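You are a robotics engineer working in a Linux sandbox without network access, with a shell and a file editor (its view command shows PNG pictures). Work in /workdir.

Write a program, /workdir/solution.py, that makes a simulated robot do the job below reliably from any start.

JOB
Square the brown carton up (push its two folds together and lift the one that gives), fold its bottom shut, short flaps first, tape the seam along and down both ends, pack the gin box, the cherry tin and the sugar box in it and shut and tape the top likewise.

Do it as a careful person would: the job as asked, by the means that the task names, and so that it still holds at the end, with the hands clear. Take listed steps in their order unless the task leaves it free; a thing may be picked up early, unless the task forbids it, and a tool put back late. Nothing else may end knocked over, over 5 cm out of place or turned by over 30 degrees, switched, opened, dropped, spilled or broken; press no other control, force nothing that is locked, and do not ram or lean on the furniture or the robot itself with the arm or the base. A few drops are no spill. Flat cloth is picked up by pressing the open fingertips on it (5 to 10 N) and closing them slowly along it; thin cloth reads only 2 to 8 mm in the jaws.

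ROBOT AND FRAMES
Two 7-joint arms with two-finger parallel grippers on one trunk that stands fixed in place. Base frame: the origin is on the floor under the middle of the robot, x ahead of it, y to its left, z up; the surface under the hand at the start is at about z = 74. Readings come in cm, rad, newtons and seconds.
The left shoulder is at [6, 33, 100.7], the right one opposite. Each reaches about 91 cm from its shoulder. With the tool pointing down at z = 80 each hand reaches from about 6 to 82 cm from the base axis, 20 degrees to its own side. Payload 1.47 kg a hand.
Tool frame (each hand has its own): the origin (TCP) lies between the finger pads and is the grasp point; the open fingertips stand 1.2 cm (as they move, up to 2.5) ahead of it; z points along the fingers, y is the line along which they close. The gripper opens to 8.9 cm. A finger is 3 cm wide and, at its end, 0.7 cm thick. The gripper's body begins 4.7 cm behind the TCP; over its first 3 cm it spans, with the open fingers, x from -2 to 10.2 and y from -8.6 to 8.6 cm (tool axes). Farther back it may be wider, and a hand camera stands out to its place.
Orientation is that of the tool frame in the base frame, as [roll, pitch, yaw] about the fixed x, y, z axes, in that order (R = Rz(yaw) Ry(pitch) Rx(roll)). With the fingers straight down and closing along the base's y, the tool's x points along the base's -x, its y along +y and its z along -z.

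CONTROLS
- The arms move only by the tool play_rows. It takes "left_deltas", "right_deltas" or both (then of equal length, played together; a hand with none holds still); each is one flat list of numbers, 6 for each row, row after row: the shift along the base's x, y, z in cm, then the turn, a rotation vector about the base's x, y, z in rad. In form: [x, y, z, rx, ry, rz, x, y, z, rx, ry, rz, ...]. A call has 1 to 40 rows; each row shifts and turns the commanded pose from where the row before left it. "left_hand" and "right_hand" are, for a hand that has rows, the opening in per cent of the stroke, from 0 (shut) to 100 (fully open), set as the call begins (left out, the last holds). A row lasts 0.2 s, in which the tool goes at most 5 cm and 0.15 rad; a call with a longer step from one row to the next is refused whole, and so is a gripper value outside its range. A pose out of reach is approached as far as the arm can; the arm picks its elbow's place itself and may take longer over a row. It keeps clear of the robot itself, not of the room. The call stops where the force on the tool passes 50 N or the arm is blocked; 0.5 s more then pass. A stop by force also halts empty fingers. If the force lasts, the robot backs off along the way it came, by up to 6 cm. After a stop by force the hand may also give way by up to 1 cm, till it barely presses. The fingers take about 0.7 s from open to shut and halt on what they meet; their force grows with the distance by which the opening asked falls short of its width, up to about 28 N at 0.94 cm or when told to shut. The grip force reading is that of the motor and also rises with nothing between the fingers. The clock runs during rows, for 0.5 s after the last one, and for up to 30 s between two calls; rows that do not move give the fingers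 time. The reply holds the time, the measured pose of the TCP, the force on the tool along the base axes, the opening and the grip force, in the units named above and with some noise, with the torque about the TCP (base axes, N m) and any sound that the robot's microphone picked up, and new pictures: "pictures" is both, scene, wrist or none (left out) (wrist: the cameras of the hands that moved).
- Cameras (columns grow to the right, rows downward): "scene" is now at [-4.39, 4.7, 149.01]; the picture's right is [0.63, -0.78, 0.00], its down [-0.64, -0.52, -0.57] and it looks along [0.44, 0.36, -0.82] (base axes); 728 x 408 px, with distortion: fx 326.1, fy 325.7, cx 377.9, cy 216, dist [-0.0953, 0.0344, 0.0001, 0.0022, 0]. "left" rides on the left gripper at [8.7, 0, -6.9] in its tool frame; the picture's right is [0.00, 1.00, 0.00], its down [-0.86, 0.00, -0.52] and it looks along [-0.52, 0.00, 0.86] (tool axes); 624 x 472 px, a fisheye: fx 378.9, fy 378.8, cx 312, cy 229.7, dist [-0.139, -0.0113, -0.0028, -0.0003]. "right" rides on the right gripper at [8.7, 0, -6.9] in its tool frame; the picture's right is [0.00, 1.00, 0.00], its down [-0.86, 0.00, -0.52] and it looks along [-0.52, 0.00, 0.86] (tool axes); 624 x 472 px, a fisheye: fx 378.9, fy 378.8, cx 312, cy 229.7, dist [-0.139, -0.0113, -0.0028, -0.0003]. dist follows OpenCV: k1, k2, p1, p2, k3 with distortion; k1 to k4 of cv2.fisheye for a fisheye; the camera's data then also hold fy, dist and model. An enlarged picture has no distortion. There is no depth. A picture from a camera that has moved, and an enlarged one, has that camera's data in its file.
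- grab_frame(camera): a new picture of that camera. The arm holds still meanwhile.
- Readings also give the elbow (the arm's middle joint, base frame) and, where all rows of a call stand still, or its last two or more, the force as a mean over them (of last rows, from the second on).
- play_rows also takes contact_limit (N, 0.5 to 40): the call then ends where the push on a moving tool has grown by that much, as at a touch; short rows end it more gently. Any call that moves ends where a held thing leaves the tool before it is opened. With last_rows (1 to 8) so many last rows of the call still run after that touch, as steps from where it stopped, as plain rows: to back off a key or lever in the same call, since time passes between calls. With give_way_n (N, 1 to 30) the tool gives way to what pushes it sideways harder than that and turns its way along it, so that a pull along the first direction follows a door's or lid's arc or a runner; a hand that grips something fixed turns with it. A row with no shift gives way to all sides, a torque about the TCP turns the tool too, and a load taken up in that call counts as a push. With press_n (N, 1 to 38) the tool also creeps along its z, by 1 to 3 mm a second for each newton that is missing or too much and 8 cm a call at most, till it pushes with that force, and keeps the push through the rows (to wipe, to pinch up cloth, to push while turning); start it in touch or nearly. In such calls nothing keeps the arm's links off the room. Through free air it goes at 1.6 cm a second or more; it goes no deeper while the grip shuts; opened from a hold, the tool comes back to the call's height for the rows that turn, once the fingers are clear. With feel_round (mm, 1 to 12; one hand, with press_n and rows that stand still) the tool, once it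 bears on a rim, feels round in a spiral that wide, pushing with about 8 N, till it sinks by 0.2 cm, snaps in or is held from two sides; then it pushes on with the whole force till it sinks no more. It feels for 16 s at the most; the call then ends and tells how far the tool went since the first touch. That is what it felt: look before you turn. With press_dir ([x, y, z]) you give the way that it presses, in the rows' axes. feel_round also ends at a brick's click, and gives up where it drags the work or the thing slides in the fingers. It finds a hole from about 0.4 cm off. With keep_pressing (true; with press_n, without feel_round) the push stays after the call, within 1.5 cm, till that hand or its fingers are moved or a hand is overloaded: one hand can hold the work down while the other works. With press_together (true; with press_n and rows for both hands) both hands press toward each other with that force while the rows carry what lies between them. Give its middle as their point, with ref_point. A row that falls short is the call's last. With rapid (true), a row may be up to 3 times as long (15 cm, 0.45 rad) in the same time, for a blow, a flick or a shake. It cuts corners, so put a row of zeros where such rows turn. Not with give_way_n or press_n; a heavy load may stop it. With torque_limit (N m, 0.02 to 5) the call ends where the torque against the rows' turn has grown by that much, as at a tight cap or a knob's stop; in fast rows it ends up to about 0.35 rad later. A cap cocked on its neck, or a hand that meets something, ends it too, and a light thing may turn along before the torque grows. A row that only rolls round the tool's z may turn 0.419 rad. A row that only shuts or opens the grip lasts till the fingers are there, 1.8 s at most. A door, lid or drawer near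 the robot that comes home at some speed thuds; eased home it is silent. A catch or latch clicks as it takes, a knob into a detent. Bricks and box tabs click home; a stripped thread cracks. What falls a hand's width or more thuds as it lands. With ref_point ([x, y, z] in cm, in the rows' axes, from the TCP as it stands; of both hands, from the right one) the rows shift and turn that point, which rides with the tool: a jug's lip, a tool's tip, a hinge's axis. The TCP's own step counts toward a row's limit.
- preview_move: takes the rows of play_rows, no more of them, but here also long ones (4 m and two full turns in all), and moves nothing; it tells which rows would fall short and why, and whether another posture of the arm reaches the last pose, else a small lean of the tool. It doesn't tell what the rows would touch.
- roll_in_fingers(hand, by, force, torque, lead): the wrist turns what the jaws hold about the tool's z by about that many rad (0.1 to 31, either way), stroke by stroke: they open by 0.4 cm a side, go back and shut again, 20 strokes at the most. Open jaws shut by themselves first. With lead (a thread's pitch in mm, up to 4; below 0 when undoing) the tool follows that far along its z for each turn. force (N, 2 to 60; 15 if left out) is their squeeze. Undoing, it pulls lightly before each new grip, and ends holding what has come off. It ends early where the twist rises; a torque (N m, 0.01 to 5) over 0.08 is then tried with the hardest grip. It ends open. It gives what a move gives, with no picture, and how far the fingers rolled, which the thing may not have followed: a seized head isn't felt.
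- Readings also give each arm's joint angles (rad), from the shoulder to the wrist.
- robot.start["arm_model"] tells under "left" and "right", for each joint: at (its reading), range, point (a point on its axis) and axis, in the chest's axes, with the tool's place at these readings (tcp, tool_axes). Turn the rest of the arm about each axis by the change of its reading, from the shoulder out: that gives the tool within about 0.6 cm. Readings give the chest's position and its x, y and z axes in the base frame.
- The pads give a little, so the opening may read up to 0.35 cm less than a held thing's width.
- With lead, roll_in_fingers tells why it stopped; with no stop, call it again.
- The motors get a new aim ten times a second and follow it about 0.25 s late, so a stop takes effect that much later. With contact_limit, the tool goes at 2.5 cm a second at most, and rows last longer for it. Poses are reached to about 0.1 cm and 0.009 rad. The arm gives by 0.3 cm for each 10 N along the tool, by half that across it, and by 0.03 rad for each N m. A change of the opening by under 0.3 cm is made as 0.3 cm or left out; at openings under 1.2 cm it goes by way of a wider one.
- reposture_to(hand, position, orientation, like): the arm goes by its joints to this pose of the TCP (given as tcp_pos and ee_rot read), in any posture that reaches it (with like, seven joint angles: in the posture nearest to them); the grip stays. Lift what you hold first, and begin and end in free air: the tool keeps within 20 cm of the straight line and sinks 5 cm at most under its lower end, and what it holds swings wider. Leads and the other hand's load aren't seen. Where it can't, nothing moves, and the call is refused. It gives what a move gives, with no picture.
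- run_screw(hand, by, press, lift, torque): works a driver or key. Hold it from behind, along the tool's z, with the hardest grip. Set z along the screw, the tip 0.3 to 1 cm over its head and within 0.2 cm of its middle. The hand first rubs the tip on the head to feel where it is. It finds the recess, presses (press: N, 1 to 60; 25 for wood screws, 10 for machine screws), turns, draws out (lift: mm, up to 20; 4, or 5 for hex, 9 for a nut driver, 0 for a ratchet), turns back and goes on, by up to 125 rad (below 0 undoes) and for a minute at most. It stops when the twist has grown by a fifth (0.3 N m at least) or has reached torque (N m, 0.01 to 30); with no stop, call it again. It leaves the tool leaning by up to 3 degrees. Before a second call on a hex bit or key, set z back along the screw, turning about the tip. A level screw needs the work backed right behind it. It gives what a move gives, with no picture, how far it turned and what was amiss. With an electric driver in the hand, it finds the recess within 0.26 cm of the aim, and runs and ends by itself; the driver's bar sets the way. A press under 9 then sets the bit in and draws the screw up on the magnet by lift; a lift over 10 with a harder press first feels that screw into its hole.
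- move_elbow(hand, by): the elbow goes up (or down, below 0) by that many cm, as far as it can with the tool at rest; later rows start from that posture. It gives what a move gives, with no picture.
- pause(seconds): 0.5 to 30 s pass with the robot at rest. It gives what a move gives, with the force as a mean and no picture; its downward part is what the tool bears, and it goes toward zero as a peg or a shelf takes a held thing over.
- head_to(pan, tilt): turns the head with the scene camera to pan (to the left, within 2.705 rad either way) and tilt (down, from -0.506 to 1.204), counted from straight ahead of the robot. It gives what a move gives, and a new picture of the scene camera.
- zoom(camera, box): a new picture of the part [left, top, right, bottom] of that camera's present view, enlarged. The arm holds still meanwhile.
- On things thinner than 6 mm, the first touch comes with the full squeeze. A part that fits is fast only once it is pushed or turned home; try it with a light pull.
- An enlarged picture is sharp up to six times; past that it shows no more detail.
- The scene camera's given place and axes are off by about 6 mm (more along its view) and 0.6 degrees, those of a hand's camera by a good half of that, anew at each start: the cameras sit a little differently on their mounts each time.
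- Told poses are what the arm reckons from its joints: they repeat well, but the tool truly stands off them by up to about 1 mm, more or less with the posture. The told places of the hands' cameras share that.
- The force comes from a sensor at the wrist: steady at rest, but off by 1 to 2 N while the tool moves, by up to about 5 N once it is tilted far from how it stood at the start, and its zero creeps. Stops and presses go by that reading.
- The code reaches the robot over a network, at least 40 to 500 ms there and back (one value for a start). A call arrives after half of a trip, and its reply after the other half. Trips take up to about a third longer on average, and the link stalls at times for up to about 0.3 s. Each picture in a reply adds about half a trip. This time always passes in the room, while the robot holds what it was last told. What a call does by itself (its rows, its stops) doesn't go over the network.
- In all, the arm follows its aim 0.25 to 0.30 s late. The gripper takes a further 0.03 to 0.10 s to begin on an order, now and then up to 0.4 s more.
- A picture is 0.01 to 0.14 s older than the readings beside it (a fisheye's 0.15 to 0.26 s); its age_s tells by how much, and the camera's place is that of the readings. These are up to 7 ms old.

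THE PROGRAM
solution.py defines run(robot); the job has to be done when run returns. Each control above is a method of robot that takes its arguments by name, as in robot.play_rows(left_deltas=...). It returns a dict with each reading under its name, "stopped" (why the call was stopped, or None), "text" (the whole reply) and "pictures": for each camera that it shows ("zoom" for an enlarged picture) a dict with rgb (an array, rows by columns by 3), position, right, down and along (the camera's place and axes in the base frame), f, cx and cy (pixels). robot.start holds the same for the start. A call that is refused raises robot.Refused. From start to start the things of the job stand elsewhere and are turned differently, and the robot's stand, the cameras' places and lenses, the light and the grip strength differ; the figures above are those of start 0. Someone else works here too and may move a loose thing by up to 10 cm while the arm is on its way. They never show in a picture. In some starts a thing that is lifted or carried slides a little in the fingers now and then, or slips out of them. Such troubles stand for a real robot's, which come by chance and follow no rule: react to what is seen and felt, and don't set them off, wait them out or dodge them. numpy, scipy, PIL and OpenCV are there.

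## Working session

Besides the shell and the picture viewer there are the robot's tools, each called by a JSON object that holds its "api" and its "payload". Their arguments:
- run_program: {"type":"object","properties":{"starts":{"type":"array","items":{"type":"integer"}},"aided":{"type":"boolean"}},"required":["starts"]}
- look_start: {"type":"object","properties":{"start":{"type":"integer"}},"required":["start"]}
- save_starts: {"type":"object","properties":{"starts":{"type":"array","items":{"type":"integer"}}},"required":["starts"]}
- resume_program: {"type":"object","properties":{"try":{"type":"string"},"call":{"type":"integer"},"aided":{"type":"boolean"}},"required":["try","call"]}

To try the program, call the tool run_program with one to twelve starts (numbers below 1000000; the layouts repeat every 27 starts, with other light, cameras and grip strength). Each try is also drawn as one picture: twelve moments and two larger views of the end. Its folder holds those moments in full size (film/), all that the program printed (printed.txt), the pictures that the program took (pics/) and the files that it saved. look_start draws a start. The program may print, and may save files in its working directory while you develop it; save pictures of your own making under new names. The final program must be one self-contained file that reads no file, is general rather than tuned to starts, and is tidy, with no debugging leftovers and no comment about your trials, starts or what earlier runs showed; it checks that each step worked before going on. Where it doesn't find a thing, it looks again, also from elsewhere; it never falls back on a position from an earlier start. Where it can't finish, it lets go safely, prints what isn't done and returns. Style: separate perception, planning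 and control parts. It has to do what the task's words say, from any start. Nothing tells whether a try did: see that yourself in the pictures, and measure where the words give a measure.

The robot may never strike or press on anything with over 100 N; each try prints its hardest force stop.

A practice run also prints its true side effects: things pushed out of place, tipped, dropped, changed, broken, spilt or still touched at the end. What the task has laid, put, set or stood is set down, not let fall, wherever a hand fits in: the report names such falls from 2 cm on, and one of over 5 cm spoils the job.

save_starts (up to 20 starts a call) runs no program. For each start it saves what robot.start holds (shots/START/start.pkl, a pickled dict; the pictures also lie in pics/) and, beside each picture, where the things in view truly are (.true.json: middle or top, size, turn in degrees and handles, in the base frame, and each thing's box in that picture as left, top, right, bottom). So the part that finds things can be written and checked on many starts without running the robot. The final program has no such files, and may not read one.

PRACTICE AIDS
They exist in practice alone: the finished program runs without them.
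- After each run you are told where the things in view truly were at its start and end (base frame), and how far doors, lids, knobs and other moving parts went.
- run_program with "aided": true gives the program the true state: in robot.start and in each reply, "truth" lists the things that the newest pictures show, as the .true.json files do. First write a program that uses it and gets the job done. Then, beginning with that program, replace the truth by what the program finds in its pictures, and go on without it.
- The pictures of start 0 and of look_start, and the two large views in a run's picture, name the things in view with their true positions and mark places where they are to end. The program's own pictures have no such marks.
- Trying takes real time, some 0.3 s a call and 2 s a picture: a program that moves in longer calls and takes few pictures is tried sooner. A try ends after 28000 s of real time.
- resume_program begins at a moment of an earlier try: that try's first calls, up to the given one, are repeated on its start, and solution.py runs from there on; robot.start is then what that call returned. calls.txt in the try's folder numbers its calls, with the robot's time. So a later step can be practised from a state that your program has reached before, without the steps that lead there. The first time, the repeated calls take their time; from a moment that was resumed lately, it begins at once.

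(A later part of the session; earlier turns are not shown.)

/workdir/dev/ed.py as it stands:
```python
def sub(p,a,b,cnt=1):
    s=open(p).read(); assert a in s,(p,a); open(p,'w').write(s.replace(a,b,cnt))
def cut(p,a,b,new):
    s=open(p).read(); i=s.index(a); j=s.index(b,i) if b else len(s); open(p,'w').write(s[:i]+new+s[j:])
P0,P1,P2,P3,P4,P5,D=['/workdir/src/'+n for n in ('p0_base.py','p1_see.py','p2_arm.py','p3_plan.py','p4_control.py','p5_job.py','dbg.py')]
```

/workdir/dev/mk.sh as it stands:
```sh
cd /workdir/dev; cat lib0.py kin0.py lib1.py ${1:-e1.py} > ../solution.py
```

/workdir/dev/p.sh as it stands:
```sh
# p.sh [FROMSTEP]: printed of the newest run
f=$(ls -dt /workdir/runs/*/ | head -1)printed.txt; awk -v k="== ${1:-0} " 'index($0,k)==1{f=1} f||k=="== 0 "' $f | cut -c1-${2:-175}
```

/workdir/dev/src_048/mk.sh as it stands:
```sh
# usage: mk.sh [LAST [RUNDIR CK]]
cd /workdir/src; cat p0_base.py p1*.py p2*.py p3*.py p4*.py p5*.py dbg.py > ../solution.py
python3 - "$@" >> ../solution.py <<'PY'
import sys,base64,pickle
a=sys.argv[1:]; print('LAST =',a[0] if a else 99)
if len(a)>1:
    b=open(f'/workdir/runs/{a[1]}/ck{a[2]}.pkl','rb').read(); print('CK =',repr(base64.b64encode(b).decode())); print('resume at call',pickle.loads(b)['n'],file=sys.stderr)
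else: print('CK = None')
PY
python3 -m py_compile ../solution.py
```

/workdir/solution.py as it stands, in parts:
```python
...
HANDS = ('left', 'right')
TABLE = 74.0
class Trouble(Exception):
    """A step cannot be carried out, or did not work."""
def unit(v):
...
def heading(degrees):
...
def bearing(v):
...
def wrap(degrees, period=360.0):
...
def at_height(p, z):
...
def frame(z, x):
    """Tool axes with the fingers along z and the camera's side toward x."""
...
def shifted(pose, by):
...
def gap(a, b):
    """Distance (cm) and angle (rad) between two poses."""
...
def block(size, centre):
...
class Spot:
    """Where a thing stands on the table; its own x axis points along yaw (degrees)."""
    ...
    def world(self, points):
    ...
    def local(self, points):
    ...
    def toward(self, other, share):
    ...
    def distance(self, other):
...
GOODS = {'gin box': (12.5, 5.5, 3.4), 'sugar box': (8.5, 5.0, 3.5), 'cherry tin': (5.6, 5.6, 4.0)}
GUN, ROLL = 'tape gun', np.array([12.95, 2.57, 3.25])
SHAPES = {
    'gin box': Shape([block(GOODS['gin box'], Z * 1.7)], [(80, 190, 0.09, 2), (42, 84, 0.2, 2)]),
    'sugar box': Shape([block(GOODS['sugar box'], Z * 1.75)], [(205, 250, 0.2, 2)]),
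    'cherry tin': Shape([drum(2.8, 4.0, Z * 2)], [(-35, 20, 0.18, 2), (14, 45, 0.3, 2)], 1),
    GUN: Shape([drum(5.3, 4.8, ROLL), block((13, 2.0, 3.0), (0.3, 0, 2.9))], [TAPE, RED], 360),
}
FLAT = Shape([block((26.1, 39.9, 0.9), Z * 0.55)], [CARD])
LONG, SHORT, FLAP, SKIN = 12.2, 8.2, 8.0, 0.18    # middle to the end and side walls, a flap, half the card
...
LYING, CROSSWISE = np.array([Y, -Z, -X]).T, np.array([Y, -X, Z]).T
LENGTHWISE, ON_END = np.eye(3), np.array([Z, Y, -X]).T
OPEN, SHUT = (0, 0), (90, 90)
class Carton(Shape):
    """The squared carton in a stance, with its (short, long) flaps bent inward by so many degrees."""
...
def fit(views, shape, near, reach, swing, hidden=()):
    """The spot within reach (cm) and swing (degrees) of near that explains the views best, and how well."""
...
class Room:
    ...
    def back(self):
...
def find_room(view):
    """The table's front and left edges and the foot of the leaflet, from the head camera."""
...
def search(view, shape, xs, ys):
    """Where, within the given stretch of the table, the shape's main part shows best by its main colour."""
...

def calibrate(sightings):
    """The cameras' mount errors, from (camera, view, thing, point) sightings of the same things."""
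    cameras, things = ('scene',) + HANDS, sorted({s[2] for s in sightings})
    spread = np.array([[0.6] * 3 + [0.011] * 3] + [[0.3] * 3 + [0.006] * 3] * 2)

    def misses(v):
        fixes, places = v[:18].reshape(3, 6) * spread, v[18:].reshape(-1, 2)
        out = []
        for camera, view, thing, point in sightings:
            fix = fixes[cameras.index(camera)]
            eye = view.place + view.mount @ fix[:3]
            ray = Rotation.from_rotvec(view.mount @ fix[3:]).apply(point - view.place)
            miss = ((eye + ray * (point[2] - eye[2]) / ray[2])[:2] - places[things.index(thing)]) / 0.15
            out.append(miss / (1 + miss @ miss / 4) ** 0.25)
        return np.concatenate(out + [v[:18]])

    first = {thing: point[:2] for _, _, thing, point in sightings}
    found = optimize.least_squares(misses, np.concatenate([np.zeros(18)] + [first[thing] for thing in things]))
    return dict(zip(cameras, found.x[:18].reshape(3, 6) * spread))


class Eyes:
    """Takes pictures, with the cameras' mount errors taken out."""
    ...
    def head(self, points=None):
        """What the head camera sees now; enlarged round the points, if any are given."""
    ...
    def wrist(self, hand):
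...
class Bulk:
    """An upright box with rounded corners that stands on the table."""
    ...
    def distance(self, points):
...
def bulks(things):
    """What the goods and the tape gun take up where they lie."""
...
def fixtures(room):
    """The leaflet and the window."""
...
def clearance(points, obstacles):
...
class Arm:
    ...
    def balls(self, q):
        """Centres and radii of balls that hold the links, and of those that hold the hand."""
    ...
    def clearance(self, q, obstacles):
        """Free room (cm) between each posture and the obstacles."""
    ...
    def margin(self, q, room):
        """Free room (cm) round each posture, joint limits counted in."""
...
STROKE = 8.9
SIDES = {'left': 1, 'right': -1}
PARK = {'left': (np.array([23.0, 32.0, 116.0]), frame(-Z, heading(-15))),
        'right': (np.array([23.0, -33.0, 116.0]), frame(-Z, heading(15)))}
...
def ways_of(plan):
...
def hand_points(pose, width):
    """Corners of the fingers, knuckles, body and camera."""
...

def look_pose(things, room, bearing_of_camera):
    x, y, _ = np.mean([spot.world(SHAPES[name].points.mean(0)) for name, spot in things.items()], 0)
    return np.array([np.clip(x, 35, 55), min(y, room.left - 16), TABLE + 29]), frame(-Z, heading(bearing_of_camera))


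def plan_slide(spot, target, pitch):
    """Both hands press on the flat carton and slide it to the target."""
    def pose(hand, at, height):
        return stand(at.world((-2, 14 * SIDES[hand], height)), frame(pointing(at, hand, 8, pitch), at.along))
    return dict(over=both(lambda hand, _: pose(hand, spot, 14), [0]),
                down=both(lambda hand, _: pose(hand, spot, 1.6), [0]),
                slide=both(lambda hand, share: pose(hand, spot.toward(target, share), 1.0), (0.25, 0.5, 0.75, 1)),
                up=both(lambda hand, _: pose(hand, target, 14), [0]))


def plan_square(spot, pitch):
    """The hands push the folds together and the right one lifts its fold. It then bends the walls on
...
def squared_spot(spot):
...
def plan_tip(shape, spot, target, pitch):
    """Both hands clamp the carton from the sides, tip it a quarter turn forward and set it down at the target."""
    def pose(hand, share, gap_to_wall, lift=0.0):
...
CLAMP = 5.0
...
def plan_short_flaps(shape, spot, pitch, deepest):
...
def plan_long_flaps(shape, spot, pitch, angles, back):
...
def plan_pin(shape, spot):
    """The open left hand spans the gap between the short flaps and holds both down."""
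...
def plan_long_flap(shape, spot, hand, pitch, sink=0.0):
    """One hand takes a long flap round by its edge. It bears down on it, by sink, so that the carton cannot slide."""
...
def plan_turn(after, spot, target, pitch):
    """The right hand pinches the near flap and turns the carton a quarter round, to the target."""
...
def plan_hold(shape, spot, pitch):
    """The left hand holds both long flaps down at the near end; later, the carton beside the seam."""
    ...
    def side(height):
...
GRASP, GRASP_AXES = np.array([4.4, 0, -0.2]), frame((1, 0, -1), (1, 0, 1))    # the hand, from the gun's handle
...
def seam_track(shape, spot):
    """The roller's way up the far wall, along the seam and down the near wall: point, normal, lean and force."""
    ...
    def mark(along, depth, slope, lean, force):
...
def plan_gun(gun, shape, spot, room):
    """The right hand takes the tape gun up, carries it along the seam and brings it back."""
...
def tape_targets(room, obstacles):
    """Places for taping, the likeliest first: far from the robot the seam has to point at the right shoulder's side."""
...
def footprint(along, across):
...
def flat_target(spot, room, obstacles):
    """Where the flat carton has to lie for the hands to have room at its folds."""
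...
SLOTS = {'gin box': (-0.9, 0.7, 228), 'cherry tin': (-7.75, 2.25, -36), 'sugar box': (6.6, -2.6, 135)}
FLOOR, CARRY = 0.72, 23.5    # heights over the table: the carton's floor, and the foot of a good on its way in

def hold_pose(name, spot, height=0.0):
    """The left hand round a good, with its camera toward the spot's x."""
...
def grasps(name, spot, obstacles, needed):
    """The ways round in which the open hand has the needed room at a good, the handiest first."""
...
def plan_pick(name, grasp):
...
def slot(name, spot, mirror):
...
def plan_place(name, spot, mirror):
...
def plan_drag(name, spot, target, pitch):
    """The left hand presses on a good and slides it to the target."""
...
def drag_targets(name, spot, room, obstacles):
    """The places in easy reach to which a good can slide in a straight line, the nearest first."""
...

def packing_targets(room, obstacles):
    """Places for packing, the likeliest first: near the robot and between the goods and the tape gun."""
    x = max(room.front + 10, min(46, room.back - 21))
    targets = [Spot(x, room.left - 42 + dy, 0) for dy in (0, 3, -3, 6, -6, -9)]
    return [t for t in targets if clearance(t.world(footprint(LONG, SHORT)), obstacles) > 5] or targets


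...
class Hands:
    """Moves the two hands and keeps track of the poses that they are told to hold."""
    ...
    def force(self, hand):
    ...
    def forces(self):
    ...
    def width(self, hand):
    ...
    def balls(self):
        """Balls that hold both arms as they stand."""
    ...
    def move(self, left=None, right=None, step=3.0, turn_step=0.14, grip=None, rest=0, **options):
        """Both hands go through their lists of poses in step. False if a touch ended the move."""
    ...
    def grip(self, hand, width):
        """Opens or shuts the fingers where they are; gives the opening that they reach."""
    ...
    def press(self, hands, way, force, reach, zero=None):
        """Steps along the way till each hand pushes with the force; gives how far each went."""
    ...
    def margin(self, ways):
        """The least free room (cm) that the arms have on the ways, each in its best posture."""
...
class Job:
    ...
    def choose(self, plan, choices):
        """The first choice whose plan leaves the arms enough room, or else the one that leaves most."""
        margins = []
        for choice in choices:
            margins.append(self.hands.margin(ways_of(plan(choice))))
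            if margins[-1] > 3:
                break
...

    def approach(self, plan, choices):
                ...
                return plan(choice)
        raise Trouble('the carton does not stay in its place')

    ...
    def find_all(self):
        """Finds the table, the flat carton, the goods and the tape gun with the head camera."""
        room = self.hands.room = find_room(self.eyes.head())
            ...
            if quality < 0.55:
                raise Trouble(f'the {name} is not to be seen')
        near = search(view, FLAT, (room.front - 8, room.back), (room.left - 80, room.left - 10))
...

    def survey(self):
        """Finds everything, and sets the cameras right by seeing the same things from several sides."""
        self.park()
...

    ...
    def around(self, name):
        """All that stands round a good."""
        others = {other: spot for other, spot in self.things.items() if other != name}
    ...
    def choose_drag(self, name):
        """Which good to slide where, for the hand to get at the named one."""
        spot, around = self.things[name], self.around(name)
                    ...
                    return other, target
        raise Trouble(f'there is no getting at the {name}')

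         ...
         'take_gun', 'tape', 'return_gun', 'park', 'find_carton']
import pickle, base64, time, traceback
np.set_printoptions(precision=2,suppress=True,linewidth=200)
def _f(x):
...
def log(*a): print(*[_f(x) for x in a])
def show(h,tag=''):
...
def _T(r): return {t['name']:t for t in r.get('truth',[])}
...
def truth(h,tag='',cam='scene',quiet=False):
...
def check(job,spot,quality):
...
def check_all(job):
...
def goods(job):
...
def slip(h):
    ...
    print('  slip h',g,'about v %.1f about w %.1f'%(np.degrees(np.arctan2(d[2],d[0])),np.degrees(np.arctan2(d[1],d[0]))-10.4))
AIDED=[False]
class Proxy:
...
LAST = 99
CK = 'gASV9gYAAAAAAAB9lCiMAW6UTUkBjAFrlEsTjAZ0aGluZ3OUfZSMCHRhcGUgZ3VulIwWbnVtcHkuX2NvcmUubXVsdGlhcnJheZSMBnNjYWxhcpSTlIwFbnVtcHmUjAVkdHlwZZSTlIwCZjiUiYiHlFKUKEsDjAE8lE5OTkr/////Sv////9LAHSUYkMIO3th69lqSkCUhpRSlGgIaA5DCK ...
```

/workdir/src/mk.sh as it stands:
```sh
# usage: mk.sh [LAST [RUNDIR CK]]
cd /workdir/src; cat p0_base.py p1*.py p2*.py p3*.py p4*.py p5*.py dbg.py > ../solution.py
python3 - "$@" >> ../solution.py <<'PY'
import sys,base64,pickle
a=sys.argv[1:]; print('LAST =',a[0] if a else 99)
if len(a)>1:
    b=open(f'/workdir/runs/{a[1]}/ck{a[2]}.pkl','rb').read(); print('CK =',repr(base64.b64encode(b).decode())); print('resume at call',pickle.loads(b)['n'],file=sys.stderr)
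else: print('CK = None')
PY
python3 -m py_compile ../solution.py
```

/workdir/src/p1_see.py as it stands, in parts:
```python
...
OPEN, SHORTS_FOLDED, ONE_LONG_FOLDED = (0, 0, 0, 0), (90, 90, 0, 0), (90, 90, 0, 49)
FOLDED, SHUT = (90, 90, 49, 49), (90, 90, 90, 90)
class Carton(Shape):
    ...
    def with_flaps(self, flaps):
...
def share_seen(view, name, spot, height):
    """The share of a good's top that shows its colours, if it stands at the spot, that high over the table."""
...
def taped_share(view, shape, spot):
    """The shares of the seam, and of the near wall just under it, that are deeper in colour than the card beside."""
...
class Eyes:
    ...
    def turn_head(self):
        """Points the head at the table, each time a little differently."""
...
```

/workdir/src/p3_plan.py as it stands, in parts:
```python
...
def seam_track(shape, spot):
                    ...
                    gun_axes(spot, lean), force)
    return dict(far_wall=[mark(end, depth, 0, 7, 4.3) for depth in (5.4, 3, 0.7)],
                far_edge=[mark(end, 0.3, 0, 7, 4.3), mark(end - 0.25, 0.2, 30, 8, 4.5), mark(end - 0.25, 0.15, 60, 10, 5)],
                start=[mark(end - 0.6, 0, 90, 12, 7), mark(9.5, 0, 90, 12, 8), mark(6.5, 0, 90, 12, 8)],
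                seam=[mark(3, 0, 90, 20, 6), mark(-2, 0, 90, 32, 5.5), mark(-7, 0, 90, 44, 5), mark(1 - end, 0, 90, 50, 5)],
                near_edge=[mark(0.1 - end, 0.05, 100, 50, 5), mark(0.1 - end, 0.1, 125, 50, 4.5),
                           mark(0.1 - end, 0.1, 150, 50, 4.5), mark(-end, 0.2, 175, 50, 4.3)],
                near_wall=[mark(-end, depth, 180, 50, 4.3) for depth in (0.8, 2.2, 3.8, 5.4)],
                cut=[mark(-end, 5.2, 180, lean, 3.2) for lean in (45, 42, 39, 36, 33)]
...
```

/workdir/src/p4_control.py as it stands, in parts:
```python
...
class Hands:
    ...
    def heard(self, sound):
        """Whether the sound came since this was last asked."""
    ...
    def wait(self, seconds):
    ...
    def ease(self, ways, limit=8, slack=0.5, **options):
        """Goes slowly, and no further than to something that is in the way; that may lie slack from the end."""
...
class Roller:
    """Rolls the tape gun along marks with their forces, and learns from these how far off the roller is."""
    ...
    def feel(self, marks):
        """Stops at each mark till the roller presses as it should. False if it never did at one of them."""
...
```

```bash
cd /workdir; cat > src/p5_job.py <<'E'
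# ================================================================ the job

class Job:
    """The steps of the job. Each can be begun anew after a Trouble."""

    def __init__(self, robot):
        self.hands, self.eyes = Hands(robot), Eyes(robot)
        self.shape, self.spot = FLAT, None    # the carton
        self.things = {}                      # where the goods and the tape gun lie, or were taken from
        self.held = {}                        # what the hands hold
        self.packed, self.mirror = [], None   # the goods in the carton, and which way round their pattern lies

    @property
    def room(self):
        return self.hands.room

    # ---- getting about

    def obstacles(self):
        """What an arm has to stay out of when it swings: the low things on the table, and the carton."""
        out = [Bulk(Spot(self.room.front + 45, 0, 0), (50, 200), 6)]
        if self.spot is not None:
            size = np.abs(self.shape.points).max(0)
            out.append(Bulk(self.spot, size[:2], size[2]))
        return out

    def swing(self, hand, way):
        self.hands.swing(hand, way, self.obstacles())

    def park(self, *hands):
        for hand in hands or HANDS:
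            if gap(self.hands.aim[hand], PARK[hand])[0] > 2 and self.held.get(hand) != GUN:
                self.swing(hand, [PARK[hand]])

    def choose(self, plan, choices):
        """The first choice whose plan leaves the arms enough room, or else the one that leaves most."""
        margins = []
        for choice in choices:
            margins.append(self.hands.margin(ways_of(plan(choice))))
            if margins[-1] > 3:
                break
        log('choose', np.array(margins))
        return choices[int(np.argmax(margins))]

    def approach(self, plan, choices):
        """Brings the hands to the start of the best plan(choice), for where the carton is then; gives the choice."""
        for _ in range(3):
            choice = self.choose(plan, choices)
            ways = ways_of(plan(choice))
            for hand in HANDS:
                if hand not in ways:
                    self.park(hand)
            for hand, way in ways.items():
                self.swing(hand, way)
            expected = self.spot
            self.find_carton()
            start = {hand: way[:1] for hand, way in ways_of(plan(choice)).items()}
            off = max(gap(self.hands.aim[hand], way[0])[0] for hand, way in start.items())
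            if off < 4 and abs(self.spot.yaw - expected.yaw) < 10:
                if off > 0.6:
                    self.hands.move(start)
                return choice
        raise Trouble('the carton does not stay in its place')

    def withdraw(self):
        """Lets go of the carton, lifts the hands clear of it and notes what has slipped out of them."""
        hands = self.hands
        self.held = {hand: name for hand, name in self.held.items() if abs(hands.width(hand) - GRIPS[name]) < 0.7}
        top = TABLE + max(bulk.top for bulk in self.obstacles())
        for hand in HANDS:
            if hand not in self.held and hands.width(hand) < 1:
                hands.grip(hand, 2)
        hands.move({hand: [relieved(hands.aim[hand], hands.force(hand))] for hand in HANDS})
        hands.ease({hand: [lifted(hands.aim[hand], top + REACHES.get(self.held.get(hand), 3))] for hand in HANDS}, 20)
        self.park()

    def let_go(self):
        """Sets down whatever the hands hold and takes them away."""
        for action in (self.withdraw, self.put_good_back, self.put_gun_back, self.park):
            try:
                action()
            except Trouble as trouble:
                print(f'While letting go: {trouble}.')

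    # ---- looking

    def look(self, shape, near, reach=11, swing=30):
        box = near.world(block(np.ptp(shape.points, axis=0) + (2 * reach, 2 * reach, 0), shape.points.mean(0)))
        return fit(self.eyes.head(box), shape, near, reach, swing, self.hands.balls())

    def look_at_table(self):
        return self.eyes.head(block((66, 100, 6), (self.room.front + 23, self.room.left - 43, TABLE + 3)))

    def find_carton(self):
        match = self.look(self.shape, self.spot)
        if match.quality < 0.75:
            self.park()
            match = self.look(self.shape, self.spot, 20, 80)
        check(self, match.spot, match.quality)
        if match.quality < 0.6:
            self.eyes.turn_head()
            raise Trouble('the carton is not to be seen in the shape that it should have')
        self.spot = match.spot

    def confirm(self, after, target):
        """Makes sure that the carton has taken on the shape after, near the target."""
        new, old = self.look(after, target), self.look(self.shape, self.spot)
        log('confirm', new.spot, new.quality, old.quality, old.cover / new.cover)
        if old.cover > 1.05 * new.cover:
            raise Trouble('the carton has stayed as it was')
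        self.shape, self.spot = after, new.spot if new.quality > 0.75 else target

    def look_round(self):
        """Takes note of things that have been moved."""
        view = self.look_at_table()
        for name, spot in self.things.items():
            match = fit(view, SHAPES[name], spot, 12, 45)
            if match.quality > 0.8 and match.spot.distance(spot) > 1 and name not in self.held.values():
                log('MOVED', name, spot, match.spot, match.quality)
                self.things[name] = match.spot

    def views_for(self, name):
        """Views in which to search for a thing: from the head, then from above the likeliest places."""
        self.park()
        yield self.look_at_table()
        hand = 'right' if name == GUN else 'left'
        for spot in (self.things[name], self.spot):
            self.swing(hand, [look_pose([spot.foot], self.room, -90 * SIDES[hand], self.obstacles())])
            self.hands.grip(hand, STROKE)
            yield self.eyes.wrist(hand)

    def find(self, name):
        """Searches for a thing that is not where it was."""
        for view in self.views_for(name):
            match = find_thing(view, name, self.room, 16)
            log('find', name, match.spot, match.quality)
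            if match.quality > 0.65:
                self.things[name] = match.spot
                return
        raise Trouble(f'the {name} is not to be seen')

    def sight(self, hand, name):
        """Looks at a thing from the hand that hovers over it. True if it still lies about where it was thought to."""
        expected = self.things[name]
        match = fit(self.eyes.wrist(hand), SHAPES[name], expected, 3, 12)
        log('sight', name, expected, match.spot, match.quality)
        if match.quality < 0.75:
            self.find(name)
            return False
        self.things[name] = match.spot
        return match.spot.distance(expected) < 1.5

    def find_all(self):
        """Finds the table, the flat carton, the goods and the tape gun with the head camera."""
        room = self.hands.room = find_room(self.eyes.head())
        view = self.look_at_table()
        for name in SHAPES:
            match = find_thing(view, name, room)
            if match.quality < 0.55:
                raise Trouble(f'the {name} is not to be seen')
            self.things[name] = match.spot
        near = search(view, FLAT, (room.front - 8, room.back), (room.left - 80, room.left - 10))
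        self.spot = fit(view, FLAT, near, 6, 45).spot
        return [('scene', view, name, middle_of(name, spot)) for name, spot in self.things.items()]

    def survey(self):
        """Finds everything, and sets the cameras right by seeing the same things from several sides."""
        self.park()
        self.eyes.fix = dict.fromkeys(self.eyes.fix, np.zeros(6))
        self.eyes.turn_head()
        sightings, first = self.find_all(), dict(self.things)
        for hand, names in (('left', GOODS), ('right', [GUN])):
            for camera_side in (90, -90):
                points = [middle_of(name, first[name]) for name in names]
                self.swing(hand, [look_pose(points, self.room, camera_side, self.obstacles())])
                self.hands.grip(hand, STROKE)
                view = self.eyes.wrist(hand)
                for name in names:
                    match = fit(view, SHAPES[name], first[name], 5, 10)
                    if match.quality > 0.8:
                        sightings.append((hand, view, name, middle_of(name, match.spot)))
            self.park(hand)
        sightings += self.find_all()
        if any(first[name].distance(spot) > 1 for name, spot in self.things.items()):
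            raise Trouble('something was moved while the cameras were being set')
        log('sightings', len(sightings))
        self.eyes.fix = calibrate(sightings)
        self.find_all()
        check_all(self)

    # ---- making up the carton

    def slide_flat(self):
        """Slides the flat carton to where the hands have room at its folds."""
        hands = self.hands
        for _ in range(2):
            target = flat_target(self.spot, self.room, bulks(self.things))
            log('flat', self.spot, target)
            if target is self.spot:
                return
            planned_from = self.spot
            pitch = self.approach(lambda pitch: plan_slide(self.spot, target, pitch), (0, 10, 20))
            if self.spot.distance(planned_from) < 2:
                plan = plan_slide(self.spot, target, pitch)
                hands.move(plan['near'], grip=dict(left=0, right=0))
                hands.ease(plan['down'])
                hands.drag(plan['slide'], 6)
                hands.move(plan['up'])
                self.spot = target
                self.find_carton()
            self.look_round()

    def square(self):
        hands = self.hands
        self.slide_flat()
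        planned_from = self.spot
        pitch = self.approach(lambda pitch: plan_square(self.spot, pitch), (0, 6, 12, 18))
        if self.spot.distance(planned_from) > 2:
            raise Trouble('the carton was moved')
        plan = plan_square(self.spot, pitch)
        hands.move(plan['near'], grip=dict(left=0, right=0))
        hands.ease(plan['down'])
        zero = hands.forces()
        hands.move(plan['push'], step=0.5)
        show(hands, 'push')
        if min((hands.force(hand) - zero[hand]) @ self.spot.across * SIDES[hand] for hand in HANDS) < 10:
            raise Trouble('the folds are not between the hands')
        hands.ease(plan['lift'], 14, step=1.0)
        show(hands, 'lift')
        for stage, step in (('rise', 1.0), ('leave', 2.0), ('bend', 1.0)):
            hands.move(plan[stage], step)
        show(hands, 'bend')
        hands.wait(6)
        hands.move(plan['back'], step=2)
        self.confirm(Carton(LYING, OPEN, OPEN), squared_spot(self.spot))

    def tip(self, after, target):
        """Tips the carton a quarter turn forward; after is its shape then."""
        hands = self.hands
        pitch = self.approach(lambda pitch: plan_tip(self.shape, self.spot, target, pitch), (60, 70, 50, 78, 42))
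        plan = plan_tip(self.shape, self.spot, target, pitch)
        hands.ease(plan['down'], grip=dict(left=CLAMP, right=CLAMP))
        zero = hands.forces()
        hands.move(plan['clamp'], step=0.5)
        show(hands, 'clamp')
        if min((hands.force(hand) - zero[hand]) @ self.spot.across * SIDES[hand] for hand in HANDS) < 4:
            raise Trouble('the carton is not between the hands')
        hands.move(plan['turn'], step=2, turn_step=0.1)
        hands.move(plan['lower'], step=0.5)
        show(hands, 'lower')
        hands.move(plan['release'], step=0.6)
        hands.move(plan['up'])
        self.confirm(after, target)

    def stand_up(self):
        self.look_round()
        self.tip(Carton(CROSSWISE, OPEN, OPEN), folding_target(self.room, bulks(self.things)))

    def bend_flaps(self, plan_for, dwell, flaps):
        """Both hands bend a pair of flaps at once."""
        hands = self.hands
        plan = plan_for(self.approach(plan_for, (0, 5, 10)))
        hands.ease(plan['down'], grip=dict(left=0, right=0))
        zero = hands.forces()
        hands.ease(plan['bend'], 25, step=0.9)
        show(hands, 'bent'); truth(hands)
        if min(hands.force(hand)[2] - zero[hand][2] for hand in HANDS) < 1.5:
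            raise Trouble('a flap was missed')
        hands.wait(dwell)
        hands.move(plan['back'], step=1.5)
        hands.move(plan['up'])
        self.shape = self.shape.with_flaps(flaps)

    def fold_short_flaps(self):
        """Bends them well past level, as far as the goods allow, since they spring back."""
        deepest = 112 if self.packed else 130
        self.bend_flaps(lambda pitch: plan_short_flaps(self.shape, self.spot, pitch, deepest), 4, SHORTS_FOLDED)

    def fold_long_flaps(self):
        self.bend_flaps(lambda pitch: plan_long_flaps(self.shape, self.spot, pitch), 0.5, FOLDED)

    def fold_long_flap(self, hand):
        """Folds one long flap of the full carton; under the first, the other hand holds the short flaps down."""
        hands, first = self.hands, hand == 'right'

        def plan_for(pitch):
            plan = plan_long_flap(self.shape, self.spot, hand, pitch)
            return {**plan, 'pin': ways_of(plan_pin(self.shape, self.spot))} if first else plan
        pitch = self.approach(plan_for, (12, 20, 4))
        pin = plan_pin(self.shape, self.spot)
        if first:
            hands.move(pin['near'], grip=dict(left=STROKE))
            hands.ease(pin['down'], 15)
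            show(hands, 'pinned')
        hands.ease(plan_for(pitch)['down'], grip={hand: 0})
        zero = hands.force(hand)
        plan = plan_long_flap(self.shape, self.spot, hand, pitch, hands.press([hand], -Z, 11, 1.4)[hand] - 0.2)
        hands.ease(plan['bend'], 16, step=0.8)
        show(hands, 'bent'); truth(hands)
        if hands.force(hand)[2] - zero[2] < 1.5:
            raise Trouble('a flap was missed')
        hands.wait(2)
        hands.move(plan['back'], step=1.5)
        hands.move(plan['up'])
        if first:
            hands.move(pin['up'])
        self.shape = self.shape.with_flaps(ONE_LONG_FOLDED if first else FOLDED)

    def turn(self, stance, target):
        """Turns the carton a quarter round by a long flap, into the stance."""
        hands = self.hands
        if self.shape.stance is not stance:
            self.shape = Carton(stance, self.shape.flaps, self.shape.other_flaps)
            self.spot = Spot(self.spot.x, self.spot.y, self.spot.yaw - 90)
        pitch = self.approach(lambda pitch: plan_turn(self.shape, self.spot, target, pitch), (0, 12, 24))
        plan = plan_turn(self.shape, self.spot, target, pitch)
        hands.grip('right', 4)
        hands.ease(plan['down'])
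        if not 0.15 < hands.grip('right', 0) < 0.8:
            raise Trouble('the flap is not between the fingers')
        self.spot = self.spot.toward(target, 0.5)
        hands.move(plan['turn'], step=1.5, turn_step=0.1)
        show(hands, 'turned')
        hands.grip('right', 3)
        hands.move(plan['up'])
        self.spot = target
        self.find_carton()
        if self.spot.distance(target) > 3 or abs(self.spot.yaw - target.yaw) > 10:
            raise Trouble('the carton has not turned with the hand')

    def turn_for_taping(self):
        self.look_round()
        shut = Carton(LENGTHWISE, SHUT, self.shape.other_flaps)

        def plan_for(spot):
            return {**plan_gun(self.things[GUN], shut, spot, self.room), 'hold': ways_of(plan_hold(shut, spot, 18))}
        self.turn(LENGTHWISE, self.choose(plan_for, tape_targets(self.room, bulks(self.things))))

    def turn_for_folding(self):
        self.turn(CROSSWISE, folding_target(self.room, bulks(self.things)))

    # ---- taping

    def gun_plan(self):
        return plan_gun(self.things[GUN], self.shape, self.spot, self.room)

    def take_gun(self):
        hands = self.hands
        for _ in range(4):
            self.swing('right', ways_of(self.gun_plan())['right'])
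            hands.grip('right', 5.5)
            if self.sight('right', GUN):
                break
        else:
            raise Trouble('the tape gun does not stay in its place')
        plan = self.gun_plan()
        hands.move(plan['near'])
        hands.ease(plan['down'], 5, slack=1.0)
        hands.press(['right'], -Z, 4, 1.6)
        if abs(hands.grip('right', 0) - GRIPS[GUN]) > 0.3:
            hands.grip('right', 5.5)
            raise Trouble('the handle is not between the fingers')
        self.held['right'] = GUN
        hands.move(plan['lift'], step=2.5, turn_step=0.1)

    def weigh_gun(self):
        """The force read in free air, with the gun slanted and upright."""
        weights, plan = [], self.gun_plan()
        for stage in ('slanted', 'upright'):
            self.hands.move(plan[stage], step=2.5, turn_step=0.1, rest=3)
            weights.append((self.hands.aim['right'][1] @ GRASP_AXES.T, self.hands.force('right')))
        log('weights', weights[0][1], weights[1][1]); slip(self.hands)
        return weights

    def tape(self):
        """Holds the long flaps shut and lays a strip up the far wall, along the seam and down the near wall."""
        hands = self.hands
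        self.put_gun_back()
        self.take_gun()
        roller = Roller(hands, self.weigh_gun())
        pitch = self.approach(lambda pitch: plan_hold(self.shape, self.spot, pitch), (18, 26, 10))
        hold, plan, track = plan_hold(self.shape, self.spot, pitch), self.gun_plan(), seam_track(self.shape, self.spot)
        hands.grip('left', 6)
        zero = hands.forces()
        hands.ease(hold['down'], 25)
        hands.ease(hold['shut'], 25, grip=dict(left=4))
        hands.press(['left'], -Z, 12, 1.0, zero)
        show(hands, 'held'); truth(hands)
        hands.move(plan['above'], step=2)
        hands.ease(plan['enter'], 4)
        if not roller.feel(track['far_wall'][:1]):
            raise Trouble('the roller does not meet the carton')
        hands.heard('rip')
        roller.feel(track['far_wall'][1:])
        roller.run(track['far_edge'])
        begun = hands.heard('rip')
        roller.feel(track['start'])
        self.shape = self.shape.with_flaps(SHUT)
        hands.move(hold['lift'], step=1.0, grip=dict(left=4.6))
        hands.move(hold['aside'], step=1.5, grip=dict(left=0))
        hands.press(['left'], -Z, 10, 1.5)
        show(hands, 'aside'); truth(hands); slip(hands)
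        roller.feel(track['seam'])
        roller.run(track['near_edge'])
        roller.feel(track['near_wall'])
        slip(hands)
        cut = hands.heard('snap') or any(roller.run([mark]) or hands.heard('snap') for mark in track['cut'])
        hands.move(plan['leave'], step=2)
        hands.move(hold['up'])
        if not (begun and cut):
            raise Trouble('the tape was not cut' if begun else 'the tape did not take on the far wall')
        self.check_tape()

    def check_tape(self):
        self.park('left')
        self.find_carton()
        if min(taped_share(self.eyes.head(self.spot.world(self.shape.points * 1.2)), self.shape, self.spot)) < 0.7:
            raise Trouble('the strip is not all there')

    def put_gun_back(self):
        hands = self.hands
        if 'right' not in self.held:
            return
        plan = self.gun_plan()
        hands.move(plan['home'], step=2.5, turn_step=0.1)
        slip(hands)
        if hands.move(plan['lay'], contact_limit=4):
            hands.press(['right'], -Z, 4, 2)
        show(hands, 'laid')
        hands.grip('right', 5.5)
        del self.held['right']
        hands.move(plan['over'])

    def return_gun(self):
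        home = self.things[GUN]
        self.put_gun_back()
        self.sight('right', GUN)
        if self.things[GUN].distance(home) > 4:
            print('The tape gun does not lie where it was taken from.')

    # ---- packing

    def tip_on_end(self):
        self.look_round()
        target = packing_target(self.room, bulks(self.things))
        self.tip(Carton(ON_END, OPEN, SHUT), Spot(max(target.x, 48), target.y, 0))

    def tip_upright(self):
        self.tip(Carton(LENGTHWISE, OPEN, SHUT), packing_target(self.room, bulks(self.things)))

    def around(self, name):
        """All that stands round a good."""
        others = {other: spot for other, spot in self.things.items() if other != name}
        return bulks(others) + fixtures(self.room) + self.obstacles()[1:]

    def choose_grasp(self, name):
        for grasp in grasps(name, self.things[name], self.around(name), 0.4)[:6]:
            if self.hands.margin(ways_of(plan_pick(name, grasp))) > 1:
                return grasp

    def choose_drag(self, name):
        """Which good to slide where, for the hand to get at the named one."""
        spot, around = self.things[name], self.around(name)
        for target in drag_targets(name, spot, self.room, around):
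            if grasps(name, target, around, 1.5):
                return name, target
        for other in sorted(set(self.things) - {name, GUN}, key=lambda other: spot.distance(self.things[other])):
            start = self.things[other]
            for target in drag_targets(other, start, self.room, self.around(other)):
                if target.distance(spot) > start.distance(spot) + 7:
                    return other, target
        raise Trouble(f'there is no getting at the {name}')

    def drag(self, name, target):
        hands = self.hands
        log('drag', name, self.things[name], target)
        pitch = self.choose(lambda pitch: plan_drag(name, self.things[name], target, pitch), (10, 22, 34, 44))
        plan = plan_drag(name, self.things[name], target, pitch)
        self.swing('left', ways_of(plan)['left'])
        hands.move(plan['over'], grip=dict(left=STROKE))
        if self.sight('left', name):
            plan = plan_drag(name, self.things[name], target, pitch)
            hands.ease(plan['down'], 5, slack=1.0, grip=dict(left=0))
            hands.drag(plan['slide'], 6)
            self.things[name] = target
            hands.move(plan['up'])

    def pick(self, name):
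        """Takes a good up, after making room for the hand if need be."""
        hands, opening = self.hands, GOODS[name][1] + 1.5
        for _ in range(8):
            grasp = self.choose_grasp(name)
            log('grasp', name, grasp)
            if grasp is None:
                self.drag(*self.choose_drag(name))
                continue
            plan = plan_pick(name, grasp)
            self.swing('left', ways_of(plan)['left'])
            hands.move(plan['over'], grip=dict(left=opening))
            if self.sight('left', name):
                break
        else:
            raise Trouble(f'the {name} could not be got at')
        seen = self.things[name]
        self.things[name] = Spot(seen.x, seen.y, grasp.yaw + wrap(seen.yaw - grasp.yaw, SHAPES[name].period))
        plan = plan_pick(name, self.things[name])
        hands.move(plan['near'])
        hands.ease(plan['down'], 5)
        if abs(hands.grip('left', 0) - GRIPS[name]) > 0.5:
            hands.grip('left', opening)
            raise Trouble(f'the {name} is not between the fingers')
        self.held['left'] = name
        hands.move(plan['up'])
        show(hands, 'picked'); in_hand(self, name)

    def put_good_back(self):
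        hands, name = self.hands, self.held.get('left')
        if name is None:
            return
        plan = plan_pick(name, self.things[name])
        self.swing('left', ways_of(plan)['left'])
        hands.move(plan['over'])
        hands.move(plan['down'], contact_limit=4)
        hands.grip('left', GOODS[name][1] + 1.5)
        del self.held['left']
        hands.move(plan['up'])

    def place(self, name):
        hands = self.hands
        self.approach(lambda _: plan_place(name, self.spot, self.mirror), [None])
        in_hand(self, name)
        plan = plan_place(name, self.spot, self.mirror)
        hands.move(plan['near'])
        hands.ease(plan['down'], 5, slack=1.5)
        show(hands, 'down')
        if abs(hands.width('left') - GRIPS[name]) > 0.7:
            raise Trouble(f'the {name} has slipped out')
        hands.grip('left', GOODS[name][1] + 0.6)
        del self.held['left']
        hands.move(plan['up'], step=2)
        self.things[name] = slot(name, self.spot, self.mirror)
        share = share_seen(self.eyes.wrist('left'), name, self.things[name], FLOOR)
        log('seen', share); goods(self)
        if share < 0.2:
            self.find(name)

    def pack(self, name):
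        self.park('right')
        self.put_good_back()
        if self.mirror is None:
            self.mirror = max(MIRRORS, key=lambda mirror: min(
                self.hands.margin(ways_of(plan_place(good, self.spot, mirror))) for good in SLOTS))
        if not self.in_carton(name):
            self.pick(name)
            self.place(name)
        if not self.in_carton(name):
            raise Trouble(f'the {name} is not in the carton')
        del self.things[name]
        self.packed.append(name)

    def in_carton(self, name):
        return np.all(np.abs(self.spot.local(self.things[name].foot)[:2]) < (LONG, SHORT))

    def steps(self):
        """The parts of the job in their order, each with its steps."""
        return [
            ('finding the things', [self.survey]),
            ('squaring the carton up', [self.square]),
            ('folding its bottom shut', [self.stand_up, self.fold_short_flaps, self.turn_for_taping, self.fold_long_flaps]),
            ('taping its bottom', [self.tape, self.return_gun]),
            ('turning it over', [self.tip_on_end, self.tip_upright]),
            *[(f'packing the {name}', [partial(self.pack, name)]) for name in SLOTS],
            ('folding its top shut', [self.turn_for_folding, self.fold_short_flaps, self.turn_for_taping,
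                                      partial(self.fold_long_flap, 'right'), partial(self.fold_long_flap, 'left')]),
            ('taping its top', [self.tape, self.return_gun]),
            ('taking the hands away', [self.park]),
        ]

    def achieve(self, step):
        """Does a step, and begins it anew if it runs into trouble."""
        for _ in range(TRIES - 1):
            try:
                return step()
            except Trouble as trouble:
                print(f'Beginning a step anew: {trouble}.')
                troubled(self)
                self.withdraw()
        return step()


TRIES = 4


E
python3 - <<'E'
exec(open('/workdir/dev/ed.py').read())
cut(P3,"def look_pose(","def plan_slide(",'''def lifted(pose, top):
    """The pose raised straight up till the fingers are at the height top, if they are lower."""
    return shifted(pose, Z * max(0.0, top - hand_points(pose, 4)[:, 2].min()))


def relieved(pose, force):
    """The pose moved a little away from what pushes on it from the side."""
    push = at_height(force, 0)
    return shifted(pose, unit(push) * 2 if np.linalg.norm(push) > 5 else 0)


def look_pose(points, room, bearing_of_camera, obstacles):
    x, y, _ = np.mean(points, 0)
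    height = max(29, 10 + max(bulk.top for bulk in obstacles))
    return np.array([np.clip(x, 35, 55), min(y, room.left - 16), TABLE + height]), frame(-Z, heading(bearing_of_camera))


''')
cut(P3,"def packing_targets(",None,'''def clear_target(x, y, half, obstacles):
    """The place nearest to (x, y), along y, where the carton leaves the hands room beside it."""
    targets = [Spot(x, y + dy, 0) for dy in (0, 3, -3, 6, -6, 9, -9)]
    return max(targets, key=lambda target: min(clearance(target.world(footprint(*half)), obstacles), 5))


def folding_target(room, obstacles):
    return clear_target(max(room.front + 9, 46), room.left - 46, (SHORT, LONG), obstacles)


def packing_target(room, obstacles):
    return clear_target(max(room.front + 10, min(46, room.back - 21)), room.left - 42, (LONG, SHORT), obstacles)


''')
sub(P3,"FLOOR, CARRY = ","""MIRRORS = (-1, 1), (-1, -1), (1, 1), (1, -1)    # the ways round in which it can lie
GRIPS = {GUN: 2.2, **{name: size[1] for name, size in GOODS.items()}}    # the opening that each thing reads
REACHES = {GUN: 20, **dict.fromkeys(GOODS, 5)}                           # and how far down from the fingers it may reach
FLOOR, CARRY = """)
sub(P1,"def calibrate(",'''def middle_of(name, spot):
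    return spot.world(SHAPES[name].points.mean(0))


def find_thing(view, name, room, further=0):
    """Searches for a good on the left of the table, or for the tape gun on the right; or so much further in."""
    ys = (room.left - 92, room.left - 50 + further) if name == GUN else (room.left - 42 - further, room.left)
    near = search(view, SHAPES[name], (room.front, room.front + 50), ys)
    return fit(view, SHAPES[name], near, 6, 70 if name == GUN else 90)


def calibrate(''')
# ---------------- debug
cut(D,"AIDED=[False]",None,'''def swung(hand,margin,q,r0,r1):
    if margin<1: log('swing',hand,margin,q,'rise',r0,r1)
def rolled(r,mark):
    h=r.hands; o=[l for l in h.reply['text'].split('\\n') if 'heard' in l]
    log('  roll',mark.point,round(float(np.degrees(np.arcsin(mark.axes[2,1])))),'F',r.force(mark.axes),'err',r.error,*o)
def in_hand(job,name):
    if not AIDED[0]: return
    h=job.hands; t=_T(h.robot.grab_frame(camera='left')).get(name)
    if t:
        p,R=h.pose('left'); p0,R0=hold_pose(name,Spot(0,0,0)); d=R0@R.T@(np.array(t['centre'])-p)+p0-Z*(TABLE+GOODS[name][2]/2)
        log('  in hand',d,'yaw',wrap(t['yaw']-bearing(R[:,0]),180),'tilt',t['tilt'])
def troubled(job):
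    traceback.print_exc(limit=-2,file=sys.stdout); show(job.hands,'TROUBLE'); truth(job.hands,'TROUBLE')
AIDED=[False]
class Proxy:
    def __init__(s,robot,n): s.r=robot; s.n=n; s.start=s.last=robot.start; s.Refused=robot.Refused; AIDED[0]='truth' in robot.start; s.seen={}; s.job=None; s.quiet=set()
    def __getattr__(s,k):
        f=getattr(s.r,k)
        def g(**kw):
            s.n+=1; s.last=r=f(**kw)
            for l in r['text'].split('\\n'):
                if 'heard' in l and not set(l[6:].replace(',',' ').split())<={'rip','snap'}: print('SOUND',s.n,l)
            for n,t in _T(r).items():
                if n in GOODS or n=='red tape gun':
                    c=np.array(t['centre']); m=n.replace('red ','')
                    if n in s.seen and np.linalg.norm(c-s.seen[n])>1 and m not in s.job.held.values() and m not in s.job.packed and m not in s.quiet: print('TRUE MOVE',s.n,n,s.seen[n],c,t['yaw'],t['tilt'])
                    s.seen[n]=c; s.quiet.discard(m)
            s.quiet|=set(s.job.held.values())
            return r
        return g
def run(robot):
    robot=Proxy(robot,0); job=robot.job=Job(robot); first=0; notes=[]
    if CK:
        ck=pickle.loads(base64.b64decode(CK)); robot.n=ck['n']; first=ck['k']+1
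        mk=lambda v: Spot(*v)
        st=lambda m:[s for s in (LYING,CROSSWISE,LENGTHWISE,ON_END) if np.allclose(s,m)][0]
        job.things={n:mk(v) for n,v in ck['things'].items()}; job.spot=mk(ck['spot']); job.shape=FLAT if ck['shape'] is None else Carton(st(ck['shape'][0]),*ck['shape'][1:])
        r=ck['room']; job.hands.room=Room(r[0],r[1],mk(r[2])); job.hands.aim=ck['aim']; job.eyes.fix=ck['fix']; job.eyes.wide=dict(ck['wide'],rgb=np.zeros(ck['wide']['rgb'],np.uint8))
        for k,v in ck['more'].items(): setattr(job,k,v)
    steps=[s for _,part in job.steps() for s in part]; T0=time.time()
    for k in range(first,len(steps)):
        step=steps[k]; name=getattr(step,'__name__',None) or step.func.__name__+' '+step.args[0]; t0=time.time(); print('==',k,name,'call',robot.n,'t',job.hands.reply['time_s'])
        try: job.achieve(step)
        except Exception:
            traceback.print_exc(limit=-3,file=sys.stdout); truth(job.hands,'FAILED'); print('FAILED in',k,name); break
        t=lambda p:(p.x,p.y,p.yaw)
        pickle.dump(dict(n=robot.n,k=k,things={n:t(p) for n,p in job.things.items()},spot=t(job.spot),shape=None if job.shape is FLAT else (job.shape.stance,job.shape.flaps,job.shape.other_flaps),
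            room=(job.room.front,job.room.left,t(job.room.leaflet)),aim=job.hands.aim,fix=job.eyes.fix,wide={**{a:b for a,b in job.eyes.wide.items() if a!='rgb'},'rgb':job.eyes.wide['rgb'].shape},
            more=dict(held=job.held,packed=job.packed,mirror=job.mirror)),open(f'ck{k}.pkl','wb'))
        if k==LAST: break
    print('END after',k,name,'call',robot.n,'real %.0f'%(time.time()-T0))
''')
sub(D,"import pickle, base64, time, traceback\n","""import pickle, base64, time, traceback, sys, builtins
_LOG=[None]
def print(*a,file=None):
    if _LOG[0] is None: _LOG[0]=open('log.txt','w',buffering=1)
    builtins.print(*a,file=_LOG[0])
    s=' '.join(map(str,a))
    if s.startswith(('Begin','FAILED','END','TRUE','MOVED','SOUND','While','The ')): builtins.print(s[:200])
""")
s=open(D).read().replace("traceback.print_exc(limit=-2,file=sys.stdout)","print(traceback.format_exc(limit=-2))").replace("traceback.print_exc(limit=-3,file=sys.stdout)","print(traceback.format_exc(limit=-3))"); open(D,'w').write(s)
open('/workdir/dev/p.sh','w').write('''# p.sh RUNPATTERN [FROM [TO [WIDTH]]]: log of a run
f=$(ls -dt /workdir/runs/*$1*/ | head -1)log.txt; awk -v a="${2:-0}" -v b="${3:-99}" 'BEGIN{k=-1} /^== /{k=$2} k>=a+0&&k<=b+0' $f | cut -c1-${4:-170}
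''')
E
sh src/mk.sh; python3 -m pyflakes solution.py 2>&1 | head
```

```text
python3.13: No module named pyflakes
```

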